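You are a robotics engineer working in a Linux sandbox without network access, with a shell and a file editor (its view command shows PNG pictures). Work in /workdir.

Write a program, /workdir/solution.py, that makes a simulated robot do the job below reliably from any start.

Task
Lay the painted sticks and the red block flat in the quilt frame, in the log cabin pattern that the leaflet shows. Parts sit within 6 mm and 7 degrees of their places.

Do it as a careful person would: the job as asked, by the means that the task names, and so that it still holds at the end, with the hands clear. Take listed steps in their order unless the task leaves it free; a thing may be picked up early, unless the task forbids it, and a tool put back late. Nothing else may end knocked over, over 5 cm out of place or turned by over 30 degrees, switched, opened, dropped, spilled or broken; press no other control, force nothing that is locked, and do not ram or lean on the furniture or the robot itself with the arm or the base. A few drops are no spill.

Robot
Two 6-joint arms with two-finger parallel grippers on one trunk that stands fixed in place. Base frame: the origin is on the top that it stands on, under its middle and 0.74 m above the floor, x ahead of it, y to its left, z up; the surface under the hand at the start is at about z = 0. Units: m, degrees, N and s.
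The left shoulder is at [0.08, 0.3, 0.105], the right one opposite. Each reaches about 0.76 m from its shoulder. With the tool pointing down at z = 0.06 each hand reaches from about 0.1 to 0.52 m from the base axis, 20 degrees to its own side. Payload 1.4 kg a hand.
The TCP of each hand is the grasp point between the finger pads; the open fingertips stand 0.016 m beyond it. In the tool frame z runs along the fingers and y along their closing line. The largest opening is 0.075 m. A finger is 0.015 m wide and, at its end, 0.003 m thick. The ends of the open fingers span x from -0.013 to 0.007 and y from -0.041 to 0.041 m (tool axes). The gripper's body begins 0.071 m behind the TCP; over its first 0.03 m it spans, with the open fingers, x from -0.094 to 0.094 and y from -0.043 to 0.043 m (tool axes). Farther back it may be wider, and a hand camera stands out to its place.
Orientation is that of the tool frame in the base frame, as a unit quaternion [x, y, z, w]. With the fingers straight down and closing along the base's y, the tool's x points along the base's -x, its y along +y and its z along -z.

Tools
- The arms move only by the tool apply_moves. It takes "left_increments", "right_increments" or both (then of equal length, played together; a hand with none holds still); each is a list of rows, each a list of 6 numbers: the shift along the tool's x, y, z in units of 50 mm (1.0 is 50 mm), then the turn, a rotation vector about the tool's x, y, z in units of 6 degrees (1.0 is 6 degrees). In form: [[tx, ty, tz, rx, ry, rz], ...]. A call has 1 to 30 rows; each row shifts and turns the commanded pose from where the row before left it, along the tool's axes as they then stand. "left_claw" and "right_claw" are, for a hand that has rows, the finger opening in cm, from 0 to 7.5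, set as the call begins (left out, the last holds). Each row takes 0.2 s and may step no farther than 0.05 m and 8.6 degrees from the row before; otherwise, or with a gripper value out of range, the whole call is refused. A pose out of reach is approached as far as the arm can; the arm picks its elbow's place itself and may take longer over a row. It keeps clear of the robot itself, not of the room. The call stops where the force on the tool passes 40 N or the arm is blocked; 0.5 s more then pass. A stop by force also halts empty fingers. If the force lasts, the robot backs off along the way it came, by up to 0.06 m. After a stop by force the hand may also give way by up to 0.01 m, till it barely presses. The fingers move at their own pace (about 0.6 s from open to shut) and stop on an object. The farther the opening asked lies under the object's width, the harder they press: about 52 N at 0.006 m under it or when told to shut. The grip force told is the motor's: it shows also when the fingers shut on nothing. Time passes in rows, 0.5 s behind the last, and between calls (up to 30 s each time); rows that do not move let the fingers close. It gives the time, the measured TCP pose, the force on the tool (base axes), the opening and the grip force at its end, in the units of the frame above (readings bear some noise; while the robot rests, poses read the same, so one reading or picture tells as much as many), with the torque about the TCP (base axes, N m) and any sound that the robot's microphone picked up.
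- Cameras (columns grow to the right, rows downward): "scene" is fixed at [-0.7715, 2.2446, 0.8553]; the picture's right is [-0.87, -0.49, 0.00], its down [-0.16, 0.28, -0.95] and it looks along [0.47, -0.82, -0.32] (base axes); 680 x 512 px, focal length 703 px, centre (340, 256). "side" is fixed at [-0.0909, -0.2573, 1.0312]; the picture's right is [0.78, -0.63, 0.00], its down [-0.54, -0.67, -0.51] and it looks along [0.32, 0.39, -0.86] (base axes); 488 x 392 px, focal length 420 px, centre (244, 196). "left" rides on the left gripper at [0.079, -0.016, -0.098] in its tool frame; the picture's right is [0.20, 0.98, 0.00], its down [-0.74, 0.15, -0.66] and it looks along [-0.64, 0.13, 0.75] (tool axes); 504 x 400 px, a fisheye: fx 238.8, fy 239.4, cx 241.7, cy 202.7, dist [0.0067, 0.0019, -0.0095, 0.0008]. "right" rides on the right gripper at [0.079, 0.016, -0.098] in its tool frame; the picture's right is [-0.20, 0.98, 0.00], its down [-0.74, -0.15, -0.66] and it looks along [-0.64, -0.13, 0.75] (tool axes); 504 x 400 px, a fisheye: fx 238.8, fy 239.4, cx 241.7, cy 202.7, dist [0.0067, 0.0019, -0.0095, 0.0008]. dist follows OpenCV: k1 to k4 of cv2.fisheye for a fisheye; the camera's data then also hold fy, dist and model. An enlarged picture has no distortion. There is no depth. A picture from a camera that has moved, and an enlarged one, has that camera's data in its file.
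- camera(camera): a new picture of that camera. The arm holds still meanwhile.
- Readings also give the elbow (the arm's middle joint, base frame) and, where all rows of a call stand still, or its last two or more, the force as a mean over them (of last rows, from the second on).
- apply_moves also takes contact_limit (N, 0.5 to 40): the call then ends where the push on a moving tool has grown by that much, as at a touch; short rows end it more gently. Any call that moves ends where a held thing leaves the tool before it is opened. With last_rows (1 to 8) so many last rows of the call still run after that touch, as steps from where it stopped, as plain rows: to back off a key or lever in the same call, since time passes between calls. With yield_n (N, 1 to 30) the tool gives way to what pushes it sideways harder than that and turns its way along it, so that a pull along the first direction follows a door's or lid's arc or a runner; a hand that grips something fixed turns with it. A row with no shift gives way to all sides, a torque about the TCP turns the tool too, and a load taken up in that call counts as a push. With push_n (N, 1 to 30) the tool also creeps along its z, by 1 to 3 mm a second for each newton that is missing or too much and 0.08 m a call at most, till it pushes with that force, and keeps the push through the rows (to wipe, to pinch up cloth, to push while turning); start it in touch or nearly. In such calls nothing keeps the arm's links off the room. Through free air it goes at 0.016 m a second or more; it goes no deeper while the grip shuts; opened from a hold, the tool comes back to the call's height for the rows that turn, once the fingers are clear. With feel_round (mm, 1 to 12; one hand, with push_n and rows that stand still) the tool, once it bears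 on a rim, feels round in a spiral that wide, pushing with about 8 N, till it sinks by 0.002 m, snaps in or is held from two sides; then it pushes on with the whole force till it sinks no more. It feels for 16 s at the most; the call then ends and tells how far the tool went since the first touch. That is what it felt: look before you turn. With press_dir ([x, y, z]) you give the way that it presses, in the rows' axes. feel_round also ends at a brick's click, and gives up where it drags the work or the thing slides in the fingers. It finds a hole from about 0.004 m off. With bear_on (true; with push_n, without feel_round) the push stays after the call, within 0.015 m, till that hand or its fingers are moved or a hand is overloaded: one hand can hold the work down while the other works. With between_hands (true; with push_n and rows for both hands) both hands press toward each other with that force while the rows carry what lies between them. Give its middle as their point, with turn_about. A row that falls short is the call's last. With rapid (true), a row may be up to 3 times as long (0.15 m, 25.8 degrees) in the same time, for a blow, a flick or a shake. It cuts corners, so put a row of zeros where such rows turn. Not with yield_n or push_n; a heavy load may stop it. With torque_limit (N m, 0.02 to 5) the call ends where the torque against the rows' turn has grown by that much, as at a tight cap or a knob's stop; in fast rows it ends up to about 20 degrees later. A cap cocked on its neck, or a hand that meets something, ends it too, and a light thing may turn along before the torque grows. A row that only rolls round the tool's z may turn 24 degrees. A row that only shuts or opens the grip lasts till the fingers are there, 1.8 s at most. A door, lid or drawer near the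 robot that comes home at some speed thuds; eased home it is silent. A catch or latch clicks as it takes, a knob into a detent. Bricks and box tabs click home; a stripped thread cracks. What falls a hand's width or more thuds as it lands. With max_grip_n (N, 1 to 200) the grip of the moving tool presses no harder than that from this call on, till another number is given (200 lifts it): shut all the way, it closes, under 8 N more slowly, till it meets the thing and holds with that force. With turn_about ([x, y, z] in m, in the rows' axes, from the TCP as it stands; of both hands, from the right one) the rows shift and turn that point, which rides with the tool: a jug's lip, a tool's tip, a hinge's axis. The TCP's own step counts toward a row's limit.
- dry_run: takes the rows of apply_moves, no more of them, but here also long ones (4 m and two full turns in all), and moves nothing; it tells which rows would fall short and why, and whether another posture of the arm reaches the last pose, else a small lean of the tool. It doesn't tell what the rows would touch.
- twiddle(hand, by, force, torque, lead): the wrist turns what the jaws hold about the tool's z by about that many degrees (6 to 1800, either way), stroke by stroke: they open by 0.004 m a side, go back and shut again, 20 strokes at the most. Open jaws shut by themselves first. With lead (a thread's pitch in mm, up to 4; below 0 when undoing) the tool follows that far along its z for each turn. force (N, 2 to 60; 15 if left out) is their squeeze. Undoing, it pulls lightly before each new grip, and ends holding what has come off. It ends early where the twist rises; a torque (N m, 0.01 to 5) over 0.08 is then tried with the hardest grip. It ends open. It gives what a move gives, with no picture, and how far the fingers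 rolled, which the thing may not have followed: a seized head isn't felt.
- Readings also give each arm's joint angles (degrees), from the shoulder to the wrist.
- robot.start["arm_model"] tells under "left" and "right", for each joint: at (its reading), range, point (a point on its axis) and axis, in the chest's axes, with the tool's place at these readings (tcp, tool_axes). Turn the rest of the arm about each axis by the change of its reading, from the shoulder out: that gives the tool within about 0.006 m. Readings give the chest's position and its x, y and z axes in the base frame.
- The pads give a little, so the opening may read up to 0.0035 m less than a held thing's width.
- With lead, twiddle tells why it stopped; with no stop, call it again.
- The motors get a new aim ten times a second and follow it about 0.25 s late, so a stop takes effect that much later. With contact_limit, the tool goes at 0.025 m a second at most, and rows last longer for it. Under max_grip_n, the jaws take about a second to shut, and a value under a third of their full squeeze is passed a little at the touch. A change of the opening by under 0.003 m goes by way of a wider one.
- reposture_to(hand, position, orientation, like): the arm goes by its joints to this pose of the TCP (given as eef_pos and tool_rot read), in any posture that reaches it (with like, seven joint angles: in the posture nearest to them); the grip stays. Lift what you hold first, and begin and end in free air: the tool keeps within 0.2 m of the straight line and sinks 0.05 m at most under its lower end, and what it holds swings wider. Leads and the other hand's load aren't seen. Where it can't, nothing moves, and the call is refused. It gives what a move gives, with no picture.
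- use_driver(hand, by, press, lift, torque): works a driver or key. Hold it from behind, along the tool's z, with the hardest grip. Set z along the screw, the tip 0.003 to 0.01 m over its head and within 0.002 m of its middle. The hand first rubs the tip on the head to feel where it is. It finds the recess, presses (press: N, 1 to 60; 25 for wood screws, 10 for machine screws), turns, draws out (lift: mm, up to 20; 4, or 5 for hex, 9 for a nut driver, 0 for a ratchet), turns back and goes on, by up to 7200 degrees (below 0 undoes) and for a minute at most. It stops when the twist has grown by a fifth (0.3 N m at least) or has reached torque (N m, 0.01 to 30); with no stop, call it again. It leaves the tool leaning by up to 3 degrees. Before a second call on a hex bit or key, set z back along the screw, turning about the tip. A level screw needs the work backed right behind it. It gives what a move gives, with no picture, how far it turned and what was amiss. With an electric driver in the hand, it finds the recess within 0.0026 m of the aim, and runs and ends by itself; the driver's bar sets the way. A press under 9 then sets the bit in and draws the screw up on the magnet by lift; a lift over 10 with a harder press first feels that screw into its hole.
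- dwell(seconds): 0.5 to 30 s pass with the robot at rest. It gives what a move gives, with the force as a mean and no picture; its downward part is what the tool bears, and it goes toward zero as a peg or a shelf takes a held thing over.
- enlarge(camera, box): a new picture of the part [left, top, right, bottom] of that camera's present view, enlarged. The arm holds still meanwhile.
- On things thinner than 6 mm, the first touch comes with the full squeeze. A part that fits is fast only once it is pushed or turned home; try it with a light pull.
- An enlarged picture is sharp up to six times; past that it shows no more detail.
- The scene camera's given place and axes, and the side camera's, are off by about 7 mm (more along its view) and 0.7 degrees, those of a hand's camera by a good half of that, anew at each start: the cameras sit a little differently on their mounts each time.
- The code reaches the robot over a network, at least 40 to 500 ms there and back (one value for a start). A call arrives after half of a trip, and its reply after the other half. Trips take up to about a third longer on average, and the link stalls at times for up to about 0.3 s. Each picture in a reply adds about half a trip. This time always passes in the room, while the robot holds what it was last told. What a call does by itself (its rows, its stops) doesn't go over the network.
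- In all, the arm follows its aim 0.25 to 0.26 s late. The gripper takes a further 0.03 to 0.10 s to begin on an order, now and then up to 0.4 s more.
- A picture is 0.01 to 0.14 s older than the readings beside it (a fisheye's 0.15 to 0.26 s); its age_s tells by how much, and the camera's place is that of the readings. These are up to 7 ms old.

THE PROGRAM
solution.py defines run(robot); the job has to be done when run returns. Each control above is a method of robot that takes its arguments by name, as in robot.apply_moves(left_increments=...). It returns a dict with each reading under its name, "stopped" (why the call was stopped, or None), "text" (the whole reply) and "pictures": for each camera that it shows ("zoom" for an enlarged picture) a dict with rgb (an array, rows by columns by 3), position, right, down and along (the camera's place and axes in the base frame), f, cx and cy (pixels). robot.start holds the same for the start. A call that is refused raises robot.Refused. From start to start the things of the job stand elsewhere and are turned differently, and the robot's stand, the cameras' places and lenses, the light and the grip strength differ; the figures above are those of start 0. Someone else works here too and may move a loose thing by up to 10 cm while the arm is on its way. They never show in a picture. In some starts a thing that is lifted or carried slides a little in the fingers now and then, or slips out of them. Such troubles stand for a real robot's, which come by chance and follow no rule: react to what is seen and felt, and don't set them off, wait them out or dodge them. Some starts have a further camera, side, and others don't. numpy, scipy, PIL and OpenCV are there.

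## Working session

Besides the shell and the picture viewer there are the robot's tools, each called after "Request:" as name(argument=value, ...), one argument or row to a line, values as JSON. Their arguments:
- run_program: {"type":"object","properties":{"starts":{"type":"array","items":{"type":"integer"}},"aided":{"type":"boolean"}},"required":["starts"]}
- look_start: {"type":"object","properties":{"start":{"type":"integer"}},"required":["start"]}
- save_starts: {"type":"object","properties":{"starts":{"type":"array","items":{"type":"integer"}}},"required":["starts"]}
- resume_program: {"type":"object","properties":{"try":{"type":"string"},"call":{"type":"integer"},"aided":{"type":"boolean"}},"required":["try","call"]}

Start 0 reads:
clock: 0.0
left_eef_pos: [0.3964, 0.2958, 0.1211]
left_tool_rot: [0.0, 1.0, -0.004, -0.004]
left_wrist_force: [-1.3, -0.8, -0.9]
left_ft_torque: [-0.01, -0.01, 0.01]
left_finger_gap: 0.0751
left_gripper_force: 0.1
left_joint angles: [0.5, 24.8, 0.0, 75.2, 80.5, 89.6, 0.5]
left_elbow: [0.1907, 0.3002, 0.3432]
right_eef_pos: [0.3969, -0.2957, 0.1246]
right_tool_rot: [0.001, 1.0, 0.003, -0.009]
right_wrist_force: [-1.0, -0.1, 0.2]
right_ft_torque: [0.0, 0.0, 0.04]
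right_finger_gap: 0.0752
right_gripper_force: 0.0
right_joint angles: [0.5, 25.5, 0.0, 73.5, 81.9, 89.6, 0.6]
right_elbow: [0.1922, -0.2994, 0.3457]
chest position: [-0.0001, 0.0001, 0.1049]
chest axes: [[1.0, 0.0, 0.0], [0.0, 1.0, 0.0], [0.0, 0.0, 1.0]]
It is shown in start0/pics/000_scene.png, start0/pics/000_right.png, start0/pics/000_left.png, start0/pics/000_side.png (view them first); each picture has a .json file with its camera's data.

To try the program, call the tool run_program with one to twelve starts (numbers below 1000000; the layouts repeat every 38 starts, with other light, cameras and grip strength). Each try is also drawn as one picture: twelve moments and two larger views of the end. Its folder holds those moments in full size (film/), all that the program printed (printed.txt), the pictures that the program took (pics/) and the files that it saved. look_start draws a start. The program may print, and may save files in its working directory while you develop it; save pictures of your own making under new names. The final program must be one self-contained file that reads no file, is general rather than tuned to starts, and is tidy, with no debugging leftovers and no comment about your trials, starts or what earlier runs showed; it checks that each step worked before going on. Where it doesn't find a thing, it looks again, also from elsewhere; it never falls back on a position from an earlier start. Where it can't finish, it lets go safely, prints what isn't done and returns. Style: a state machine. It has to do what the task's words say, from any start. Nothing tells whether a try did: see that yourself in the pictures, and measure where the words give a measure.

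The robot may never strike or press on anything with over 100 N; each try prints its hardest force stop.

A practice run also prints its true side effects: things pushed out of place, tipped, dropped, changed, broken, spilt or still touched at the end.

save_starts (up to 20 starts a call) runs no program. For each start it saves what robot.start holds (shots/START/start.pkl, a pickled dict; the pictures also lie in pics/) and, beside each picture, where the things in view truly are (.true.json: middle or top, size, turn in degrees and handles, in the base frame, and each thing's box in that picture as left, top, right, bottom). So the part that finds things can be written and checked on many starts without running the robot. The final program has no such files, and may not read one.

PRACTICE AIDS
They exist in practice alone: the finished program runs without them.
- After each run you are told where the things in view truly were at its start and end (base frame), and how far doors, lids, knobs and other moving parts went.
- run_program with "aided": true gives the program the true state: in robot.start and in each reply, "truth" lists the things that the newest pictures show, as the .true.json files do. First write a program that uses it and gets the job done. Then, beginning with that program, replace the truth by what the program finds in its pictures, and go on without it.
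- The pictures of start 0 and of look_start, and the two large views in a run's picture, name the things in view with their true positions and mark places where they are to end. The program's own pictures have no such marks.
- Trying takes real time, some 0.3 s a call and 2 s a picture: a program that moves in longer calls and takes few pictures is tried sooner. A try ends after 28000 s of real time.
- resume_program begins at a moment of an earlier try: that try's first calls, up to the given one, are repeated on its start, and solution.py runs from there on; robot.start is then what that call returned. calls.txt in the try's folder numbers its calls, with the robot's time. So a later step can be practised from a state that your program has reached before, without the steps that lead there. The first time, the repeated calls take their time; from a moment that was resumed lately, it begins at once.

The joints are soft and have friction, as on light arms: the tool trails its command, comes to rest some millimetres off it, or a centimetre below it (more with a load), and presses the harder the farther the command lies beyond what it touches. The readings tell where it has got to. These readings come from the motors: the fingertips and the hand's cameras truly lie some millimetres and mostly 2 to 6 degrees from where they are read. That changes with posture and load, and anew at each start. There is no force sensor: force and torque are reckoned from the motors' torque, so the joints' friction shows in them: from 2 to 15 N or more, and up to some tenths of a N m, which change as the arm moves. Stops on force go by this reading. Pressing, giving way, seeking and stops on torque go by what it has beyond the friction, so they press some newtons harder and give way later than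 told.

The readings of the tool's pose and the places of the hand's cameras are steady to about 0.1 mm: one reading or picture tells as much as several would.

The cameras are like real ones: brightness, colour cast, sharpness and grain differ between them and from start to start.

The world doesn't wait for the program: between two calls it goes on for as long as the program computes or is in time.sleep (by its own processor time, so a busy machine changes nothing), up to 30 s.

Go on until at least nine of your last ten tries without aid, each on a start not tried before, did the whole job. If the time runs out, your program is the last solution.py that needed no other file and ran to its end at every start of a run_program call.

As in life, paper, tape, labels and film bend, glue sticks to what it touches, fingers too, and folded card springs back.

```bash
cd /workdir; ls -laR . | head -50; cat start0/pics/*.json; nproc; free -g; python3 -c "import cv2, scipy, numpy; print(cv2.__version__, scipy.__version__, numpy.__version__)"; python3 --version
```

```text
.:
total 16
drwxr-xr-x  4 agent agent 4096 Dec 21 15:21 .
drwxr-xr-x 22 root  root  4096 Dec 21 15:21 ..
drwxr-xr-x  2 agent agent 4096 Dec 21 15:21 pics
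drwxr-xr-x  3 agent agent 4096 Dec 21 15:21 start0

./pics:
total 8
drwxr-xr-x 2 agent agent 4096 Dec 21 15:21 .
drwxr-xr-x 4 agent agent 4096 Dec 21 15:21 ..

./start0:
total 12
drwxr-xr-x 3 agent agent 4096 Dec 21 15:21 .
drwxr-xr-x 4 agent agent 4096 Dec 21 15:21 ..
drwxr-xr-x 2 agent agent 4096 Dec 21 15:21 pics

./start0/pics:
total 1244
drwxr-xr-x 2 agent agent   4096 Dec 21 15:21 .
drwxr-xr-x 3 agent agent   4096 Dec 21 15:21 ..
-rw-r--r-- 1 agent agent    275 Jan  1  1970 000_left.json
-rw-r--r-- 1 agent agent 267262 Jan  1  1970 000_left.png
-rw-r--r-- 1 agent agent    273 Jan  1  1970 000_right.json
-rw-r--r-- 1 agent agent 213401 Jan  1  1970 000_right.png
-rw-r--r-- 1 agent agent    199 Jan  1  1970 000_scene.json
-rw-r--r-- 1 agent agent 433991 Jan  1  1970 000_scene.png
-rw-r--r-- 1 agent agent    200 Jan  1  1970 000_side.json
-rw-r--r-- 1 agent agent 323828 Jan  1  1970 000_side.png
{"position": [0.3188, 0.2804, 0.2197], "right": [-0.2039, 0.9789, -0.0047], "down": [0.7449, 0.1583, 0.6482], "along": [0.6352, 0.1287, -0.7615], "f": 238.8, "cx": 241.7, "cy": 202.7, "fy": 239.4, "dist": [0.0067, 0.0019, -0.0095, 0.0008], "model": "fisheye", "age_s": 0.199}{"position": [0.319, -0.2802, 0.2241], "right": [0.2041, 0.9789, 0.003], "down": [0.7496, -0.1582, 0.6428], "along": [0.6297, -0.129, -0.7661], "f": 238.8, "cx": 241.7, "cy": 202.7, "fy": 239.4, "dist": [0.0067, 0.0019, -0.0095, 0.0008], "model": "fisheye", "age_s": 0.233}{"position": [-0.7715, 2.2446, 0.8553], "right": [-0.8699, -0.4932, 0.0], "down": [-0.158, 0.2787, -0.9473], "along": [0.4672, -0.8241, -0.3204], "f": 703.4, "cx": 340.0, "cy": 256.0, "age_s": 0.041}{"position": [-0.0909, -0.2573, 1.0312], "right": [0.7759, -0.6309, 0.0], "down": [-0.5436, -0.6685, -0.5076], "along": [0.3202, 0.3938, -0.8616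], "f": 420.2, "cx": 244.0, "cy": 196.0, "age_s": 0.036}2
               total        used        free      shared  buff/cache   available
Mem:               3           0           3           0           0           3
Swap:              0           0           0
4.12.0 1.16.1 2.3.5
Python 3.13.15
```

View /workdir/start0/pics/000_scene.png

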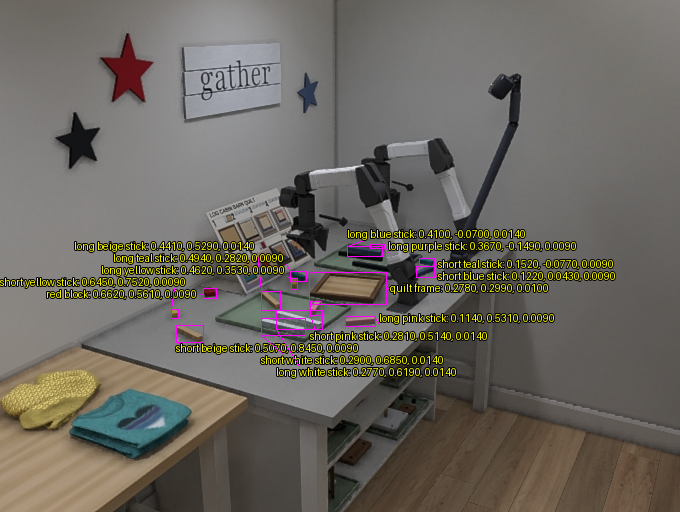

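View /workdir/start0/pics/000_right.png

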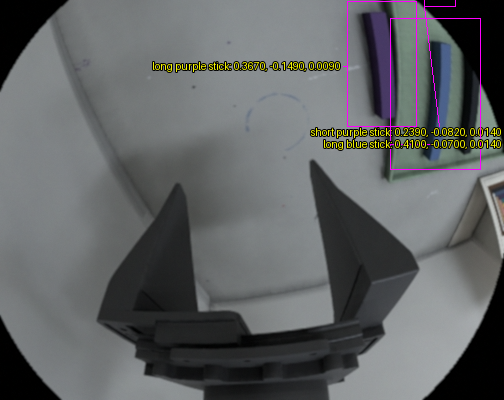

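View /workdir/start0/pics/000_left.png

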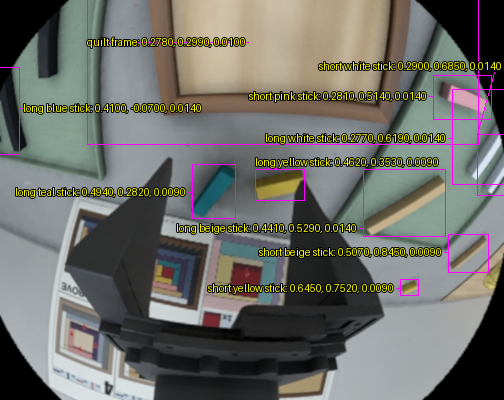

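View /workdir/start0/pics/000_side.png

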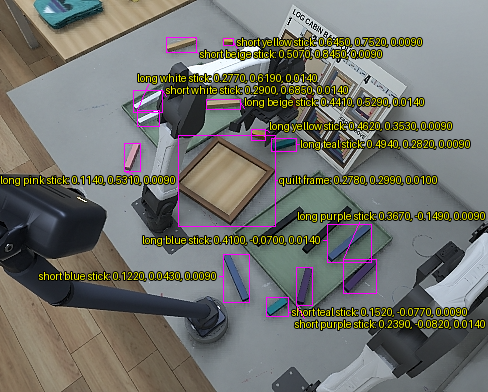

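Request:
save_starts(
  starts=[0,1,2,3,4,5,6,7,8,9,10,11,12,13,14,15,16,17,18,19],
)

```text
shots/0: start.pkl, pics/000_scene.true.json, pics/000_right.true.json, pics/000_left.true.json, pics/000_side.true.json
shots/1: start.pkl, pics/000_scene.true.json, pics/000_right.true.json, pics/000_left.true.json, pics/000_side.true.json
shots/2: start.pkl, pics/000_scene.true.json, pics/000_right.true.json, pics/000_left.true.json, pics/000_side.true.json
shots/3: start.pkl, pics/000_scene.true.json, pics/000_right.true.json, pics/000_left.true.json, pics/000_side.true.json
shots/4: start.pkl, pics/000_scene.true.json, pics/000_right.true.json, pics/000_left.true.json, pics/000_side.true.json
shots/5: start.pkl, pics/000_scene.true.json, pics/000_right.true.json, pics/000_left.true.json, pics/000_side.true.json
shots/6: start.pkl, pics/000_scene.true.json, pics/000_right.true.json, pics/000_left.true.json, pics/000_side.true.json
shots/7: start.pkl, pics/000_scene.true.json, pics/000_right.true.json, pics/000_left.true.json, pics/000_side.true.json
shots/8: start.pkl, pics/000_scene.true.json, pics/000_right.true.json, pics/000_left.true.json, pics/000_side.true.json
shots/9: start.pkl, pics/000_scene.true.json, pics/000_right.true.json, pics/000_left.true.json, pics/000_side.true.json
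shots/10: start.pkl, pics/000_scene.true.json, pics/000_right.true.json, pics/000_left.true.json, pics/000_side.true.json
shots/11: start.pkl, pics/000_scene.true.json, pics/000_right.true.json, pics/000_left.true.json, pics/000_side.true.json
shots/12: start.pkl, pics/000_scene.true.json, pics/000_right.true.json, pics/000_left.true.json, pics/000_side.true.json
shots/13: start.pkl, pics/000_scene.true.json, pics/000_right.true.json, pics/000_left.true.json, pics/000_side.true.json
shots/14: start.pkl, pics/000_scene.true.json, pics/000_right.true.json, pics/000_left.true.json, pics/000_side.true.json
shots/15: start.pkl, pics/000_scene.true.json, pics/000_right.true.json, pics/000_left.true.json, pics/000_side.true.json
shots/16: start.pkl, pics/000_scene.true.json, pics/000_right.true.json, pics/000_left.true.json, pics/000_side.true.json
shots/17: start.pkl, pics/000_scene.true.json, pics/000_right.true.json, pics/000_left.true.json, pics/000_side.true.json
shots/18: start.pkl, pics/000_scene.true.json, pics/000_right.true.json, pics/000_left.true.json, pics/000_side.true.json
shots/19: start.pkl, pics/000_scene.true.json, pics/000_right.true.json, pics/000_left.true.json, pics/000_side.true.json
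```

Request:
save_starts(
  starts=[20,21,22,23,24,25,26,27,28,29,30,31,32,33,34,35,36,37,38,39],
)

```text
shots/20: start.pkl, pics/000_scene.true.json, pics/000_right.true.json, pics/000_left.true.json, pics/000_side.true.json
shots/21: start.pkl, pics/000_scene.true.json, pics/000_right.true.json, pics/000_left.true.json, pics/000_side.true.json
shots/22: start.pkl, pics/000_scene.true.json, pics/000_right.true.json, pics/000_left.true.json, pics/000_side.true.json
shots/23: start.pkl, pics/000_scene.true.json, pics/000_right.true.json, pics/000_left.true.json, pics/000_side.true.json
shots/24: start.pkl, pics/000_scene.true.json, pics/000_right.true.json, pics/000_left.true.json, pics/000_side.true.json
shots/25: start.pkl, pics/000_scene.true.json, pics/000_right.true.json, pics/000_left.true.json, pics/000_side.true.json
shots/26: start.pkl, pics/000_scene.true.json, pics/000_right.true.json, pics/000_left.true.json, pics/000_side.true.json
shots/27: start.pkl, pics/000_scene.true.json, pics/000_right.true.json, pics/000_left.true.json, pics/000_side.true.json
shots/28: start.pkl, pics/000_scene.true.json, pics/000_right.true.json, pics/000_left.true.json, pics/000_side.true.json
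shots/29: start.pkl, pics/000_scene.true.json, pics/000_right.true.json, pics/000_left.true.json, pics/000_side.true.json
shots/30: start.pkl, pics/000_scene.true.json, pics/000_right.true.json, pics/000_left.true.json, pics/000_side.true.json
shots/31: start.pkl, pics/000_scene.true.json, pics/000_right.true.json, pics/000_left.true.json, pics/000_side.true.json
shots/32: start.pkl, pics/000_scene.true.json, pics/000_right.true.json, pics/000_left.true.json, pics/000_side.true.json
shots/33: start.pkl, pics/000_scene.true.json, pics/000_right.true.json, pics/000_left.true.json, pics/000_side.true.json
shots/34: start.pkl, pics/000_scene.true.json, pics/000_right.true.json, pics/000_left.true.json, pics/000_side.true.json
shots/35: start.pkl, pics/000_scene.true.json, pics/000_right.true.json, pics/000_left.true.json, pics/000_side.true.json
shots/36: start.pkl, pics/000_scene.true.json, pics/000_right.true.json, pics/000_left.true.json, pics/000_side.true.json
shots/37: start.pkl, pics/000_scene.true.json, pics/000_right.true.json, pics/000_left.true.json, pics/000_side.true.json
shots/38: start.pkl, pics/000_scene.true.json, pics/000_right.true.json, pics/000_left.true.json, pics/000_side.true.json
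shots/39: start.pkl, pics/000_scene.true.json, pics/000_right.true.json, pics/000_left.true.json, pics/000_side.true.json
```

```bash
cd /workdir; ls -R shots/0; cat shots/0/pics/000_scene.true.json; echo; python3 -c "
import pickle
d=pickle.load(open('shots/0/start.pkl','rb'))
for k,v in d.items():
    if k=='pictures':
        for c,p in v.items(): print(c,{a:(b if a!='rgb' else b.shape) for a,b in p.items()})
    else: print(k,':',v)
"
```

```text
shots/0:
pics
start.pkl

shots/0/pics:
000_left.json
000_left.png
000_left.true.json
000_right.json
000_right.png
000_right.true.json
000_scene.json
000_scene.png
000_scene.true.json
000_side.json
000_side.png
000_side.true.json
{"time_s": 0.0, "things": [{"name": "quilt frame", "centre": [0.278, 0.299, 0.01], "size": [0.213, 0.213, 0.02], "yaw": 15.0, "tilt": 0, "foot_top_z": [0.0, 0.02], "box": [309, 272, 386, 304]}, {"name": "red block", "centre": [0.662, 0.561, 0.009], "size": [0.036, 0.036, 0.018], "yaw": -133.0, "tilt": 0, "foot_top_z": [0.0, 0.018], "box": [203, 288, 216, 298]}, {"name": "short yellow stick", "centre": [0.645, 0.752, 0.009], "size": [0.036, 0.018, 0.018], "yaw": 139.0, "tilt": 0, "foot_top_z": [0.0, 0.018], "box": [171, 309, 178, 318]}, {"name": "long yellow stick", "centre": [0.462, 0.353, 0.009], "size": [0.054, 0.018, 0.018], "yaw": 122.0, "tilt": 0, "foot_top_z": [0.0, 0.018], "box": [291, 278, 297, 289]}, {"name": "short teal stick", "centre": [0.152, -0.077, 0.009], "size": [0.054, 0.018, 0.018], "yaw": 176.0, "tilt": 0, "foot_top_z": [0.0, 0.018], "box": [419, 258, 434, 266]}, {"name": "long teal stick", "centre": [0.494, 0.282, 0.009], "size": [0.072, 0.018, 0.018], "yaw": 160.0, "tilt": 0, "foot_top_z": [0.0, 0.018], "box": [290, 271, 306, 281]}, {"name": "short pink stick", "centre": [0.281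, 0.514, 0.014], "size": [0.072, 0.018, 0.018], "yaw": 106.0, "tilt": 0, "foot_top_z": [0.005, 0.023], "box": [310, 301, 321, 315]}, {"name": "long pink stick", "centre": [0.114, 0.531, 0.009], "size": [0.09, 0.018, 0.018], "yaw": 40.0, "tilt": 0, "foot_top_z": [0.0, 0.018], "box": [345, 316, 375, 326]}, {"name": "short purple stick", "centre": [0.239, -0.082, 0.014], "size": [0.09, 0.018, 0.018], "yaw": 33.0, "tilt": 0, "foot_top_z": [0.005, 0.023]}, {"name": "long purple stick", "centre": [0.367, -0.149, 0.009], "size": [0.108, 0.018, 0.018], "yaw": -176.0, "tilt": 0, "foot_top_z": [0.0, 0.018], "box": [370, 244, 384, 248]}, {"name": "short beige stick", "centre": [0.507, 0.845, 0.009], "size": [0.108, 0.018, 0.018], "yaw": -14.0, "tilt": 0, "foot_top_z": [0.0, 0.018], "box": [176, 325, 203, 342]}, {"name": "long beige stick", "centre": [0.441, 0.529, 0.014], "size": [0.126, 0.018, 0.018], "yaw": -33.0, "tilt": 0, "foot_top_z": [0.005, 0.023], "box": [261, 291, 280, 310]}, {"name": "short blue stick", "centre": [0.122, 0.043, 0.009], "size": [0.126, 0.018, 0.018], "yaw": -106.0, "tilt": 0, "foot_top_z": [0.0, 0.018], "box": [416, 266, 434, 277]}, {"name": "long blue stick", "centre": [0.41, -0.07, 0.014], "size": [0.144, 0.018, 0.018], "yaw": 0.0, "tilt": 0, "foot_top_z": [0.005, 0.023], "box": [347, 246, 382, 256]}, {"name": "short white stick", "centre": [0.29, 0.685, 0.014], "size": [0.144, 0.018, 0.018], "yaw": 0.0, "tilt": 0, "foot_top_z": [0.005, 0.023], "box": [261, 318, 305, 335]}, {"name": "long white stick", "centre": [0.277, 0.619, 0.014], "size": [0.162, 0.018, 0.018], "yaw": 175.0, "tilt": 0, "foot_top_z": [0.005, 0.023], "box": [276, 310, 322, 329]}]}
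stopped : None
text : clock: 0.0
left_eef_pos: [0.3964, 0.2958, 0.1211]
left_tool_rot: [0.0, 1.0, -0.004, -0.004]
left_wrist_force: [-1.3, -0.8, -0.9]
left_ft_torque: [-0.01, -0.01, 0.01]
left_finger_gap: 0.0751
left_gripper_force: 0.1
left_joint angles: [0.5, 24.8, 0.0, 75.2, 80.5, 89.6, 0.5]
left_elbow: [0.1907, 0.3002, 0.3432]
right_eef_pos: [0.3969, -0.2957, 0.1246]
right_tool_rot: [0.001, 1.0, 0.003, -0.009]
right_wrist_force: [-1.0, -0.1, 0.2]
right_ft_torque: [0.0, 0.0, 0.04]
right_finger_gap: 0.0752
right_gripper_force: 0.0
right_joint angles: [0.5, 25.5, 0.0, 73.5, 81.9, 89.6, 0.6]
right_elbow: [0.1922, -0.2994, 0.3457]
chest position: [-0.0001, 0.0001, 0.1049]
chest axes: [[1.0, 0.0, 0.0], [0.0, 1.0, 0.0], [0.0, 0.0, 1.0]]
clock : 0.0
left_eef_pos : [0.3964, 0.2958, 0.1211]
left_tool_rot : [0.0, 1.0, -0.004, -0.004]
left_wrist_force : [-1.3, -0.8, -0.9]
left_ft_torque : [-0.01, -0.01, 0.01]
left_finger_gap : 0.0751
left_gripper_force : 0.1
left_joint angles : [0.5, 24.8, 0.0, 75.2, 80.5, 89.6, 0.5]
left_elbow : [0.1907, 0.3002, 0.3432]
right_eef_pos : [0.3969, -0.2957, 0.1246]
right_tool_rot : [0.001, 1.0, 0.003, -0.009]
right_wrist_force : [-1.0, -0.1, 0.2]
right_ft_torque : [0.0, 0.0, 0.04]
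right_finger_gap : 0.0752
right_gripper_force : 0.0
right_joint angles : [0.5, 25.5, 0.0, 73.5, 81.9, 89.6, 0.6]
right_elbow : [0.1922, -0.2994, 0.3457]
chest position : [-0.0001, 0.0001, 0.1049]
chest axes : [[1.0, 0.0, 0.0], [0.0, 1.0, 0.0], [0.0, 0.0, 1.0]]
scene {'position': array([-0.7715,  2.2446,  0.8553]), 'right': array([-0.8699, -0.4932,  0.    ]), 'down': array([-0.158 ,  0.2787, -0.9473]), 'along': array([ 0.4672, -0.8241, -0.3204]), 'f': 703.4, 'cx': 340.0, 'cy': 256.0, 'age_s': 0.041, 'rgb': (512, 680, 3)}
right {'position': array([ 0.319 , -0.2802,  0.2241]), 'right': array([0.2041, 0.9789, 0.003 ]), 'down': array([ 0.7496, -0.1582,  0.6428]), 'along': array([ 0.6297, -0.129 , -0.7661]), 'f': 238.8, 'cx': 241.7, 'cy': 202.7, 'fy': 239.4, 'dist': array([ 0.0067,  0.0019, -0.0095,  0.0008]), 'model': 'fisheye', 'age_s': 0.233, 'rgb': (400, 504, 3)}
left {'position': array([0.3188, 0.2804, 0.2197]), 'right': array([-0.2039,  0.9789, -0.0047]), 'down': array([0.7449, 0.1583, 0.6482]), 'along': array([ 0.6352,  0.1287, -0.7615]), 'f': 238.8, 'cx': 241.7, 'cy': 202.7, 'fy': 239.4, 'dist': array([ 0.0067,  0.0019, -0.0095,  0.0008]), 'model': 'fisheye', 'age_s': 0.199, 'rgb': (400, 504, 3)}
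side {'position': array([-0.0909, -0.2573,  1.0312]), 'right': array([ 0.7759, -0.6309,  0.    ]), 'down': array([-0.5436, -0.6685, -0.5076]), 'along': array([ 0.3202,  0.3938, -0.8616]), 'f': 420.2, 'cx': 244.0, 'cy': 196.0, 'age_s': 0.036, 'rgb': (392, 488, 3)}
arm_model : {'left': {'at': [0.45, 24.83, 0.0, 75.22, 80.48, 89.61, 0.49], 'range': [[-148.0, 173.0], [-88.0, 118.0], [0.0, 0.0], [2.0, 175.0], [-88.0, 88.0], [2.0, 178.0], [-118.0, 118.0]], 'point': [[0.06, 0.3, -0.0409], [0.08, 0.2998, 0.0], [0.08, 0.2998, 0.0], [0.1909, 0.2989, 0.2396], [0.4426, 0.297, 0.2559], [0.4814, 0.2967, 0.1816], [0.4416, 0.2968, 0.1466]], 'axis': [[0.0, 0.0, -1.0], [0.0079, 1.0, 0.0], [0.0, 0.0, 0.0], [0.0079, 1.0, 0.0], [0.0079, 1.0, 0.0], [0.9999, -0.0079, -0.0094], [0.0094, 0.0067, 0.9999]], 'slides': [False, False, False, False, False, False, False], 'tcp': [0.3963, 0.2958, 0.0161], 'tool_axes': [[-1.0, -0.0007, 0.0094], [-0.0008, 1.0, -0.0067], [-0.0094, -0.0067, -0.9999]]}, 'right': {'at': [0.46, 25.51, 0.0, 73.54, 81.91, 89.61, 0.55], 'range': [[-148.0, 173.0], [-88.0, 118.0], [0.0, 0.0], [2.0, 175.0], [-88.0, 88.0], [2.0, 178.0], [-118.0, 118.0]], 'point': [[0.06, -0.3, -0.0409], [0.08, -0.2998, 0.0], [0.08, -0.2998, 0.0], [0.1937, -0.2989, 0.2383], [0.4451, -0.2969, 0.259], [0.4833, -0.2966, 0.1844], [0.4432, -0.2967, 0.1497]], 'axis': [[0.0, 0.0, 1.0], [-0.008, 1.0, 0.0], [0.0, 0.0, 0.0], [-0.008, 1.0, 0.0], [-0.008, 1.0, 0.0], [-0.9998, -0.008, 0.0168], [-0.0168, 0.0067, -0.9998]], 'slides': [False, False, False, False, False, False, False], 'tcp': [0.397, -0.2957, 0.0195], 'tool_axes': [[-0.9999, 0.0017, 0.0168], [0.0018, 1.0, 0.0066], [-0.0168, 0.0067, -0.9998]]}}
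```

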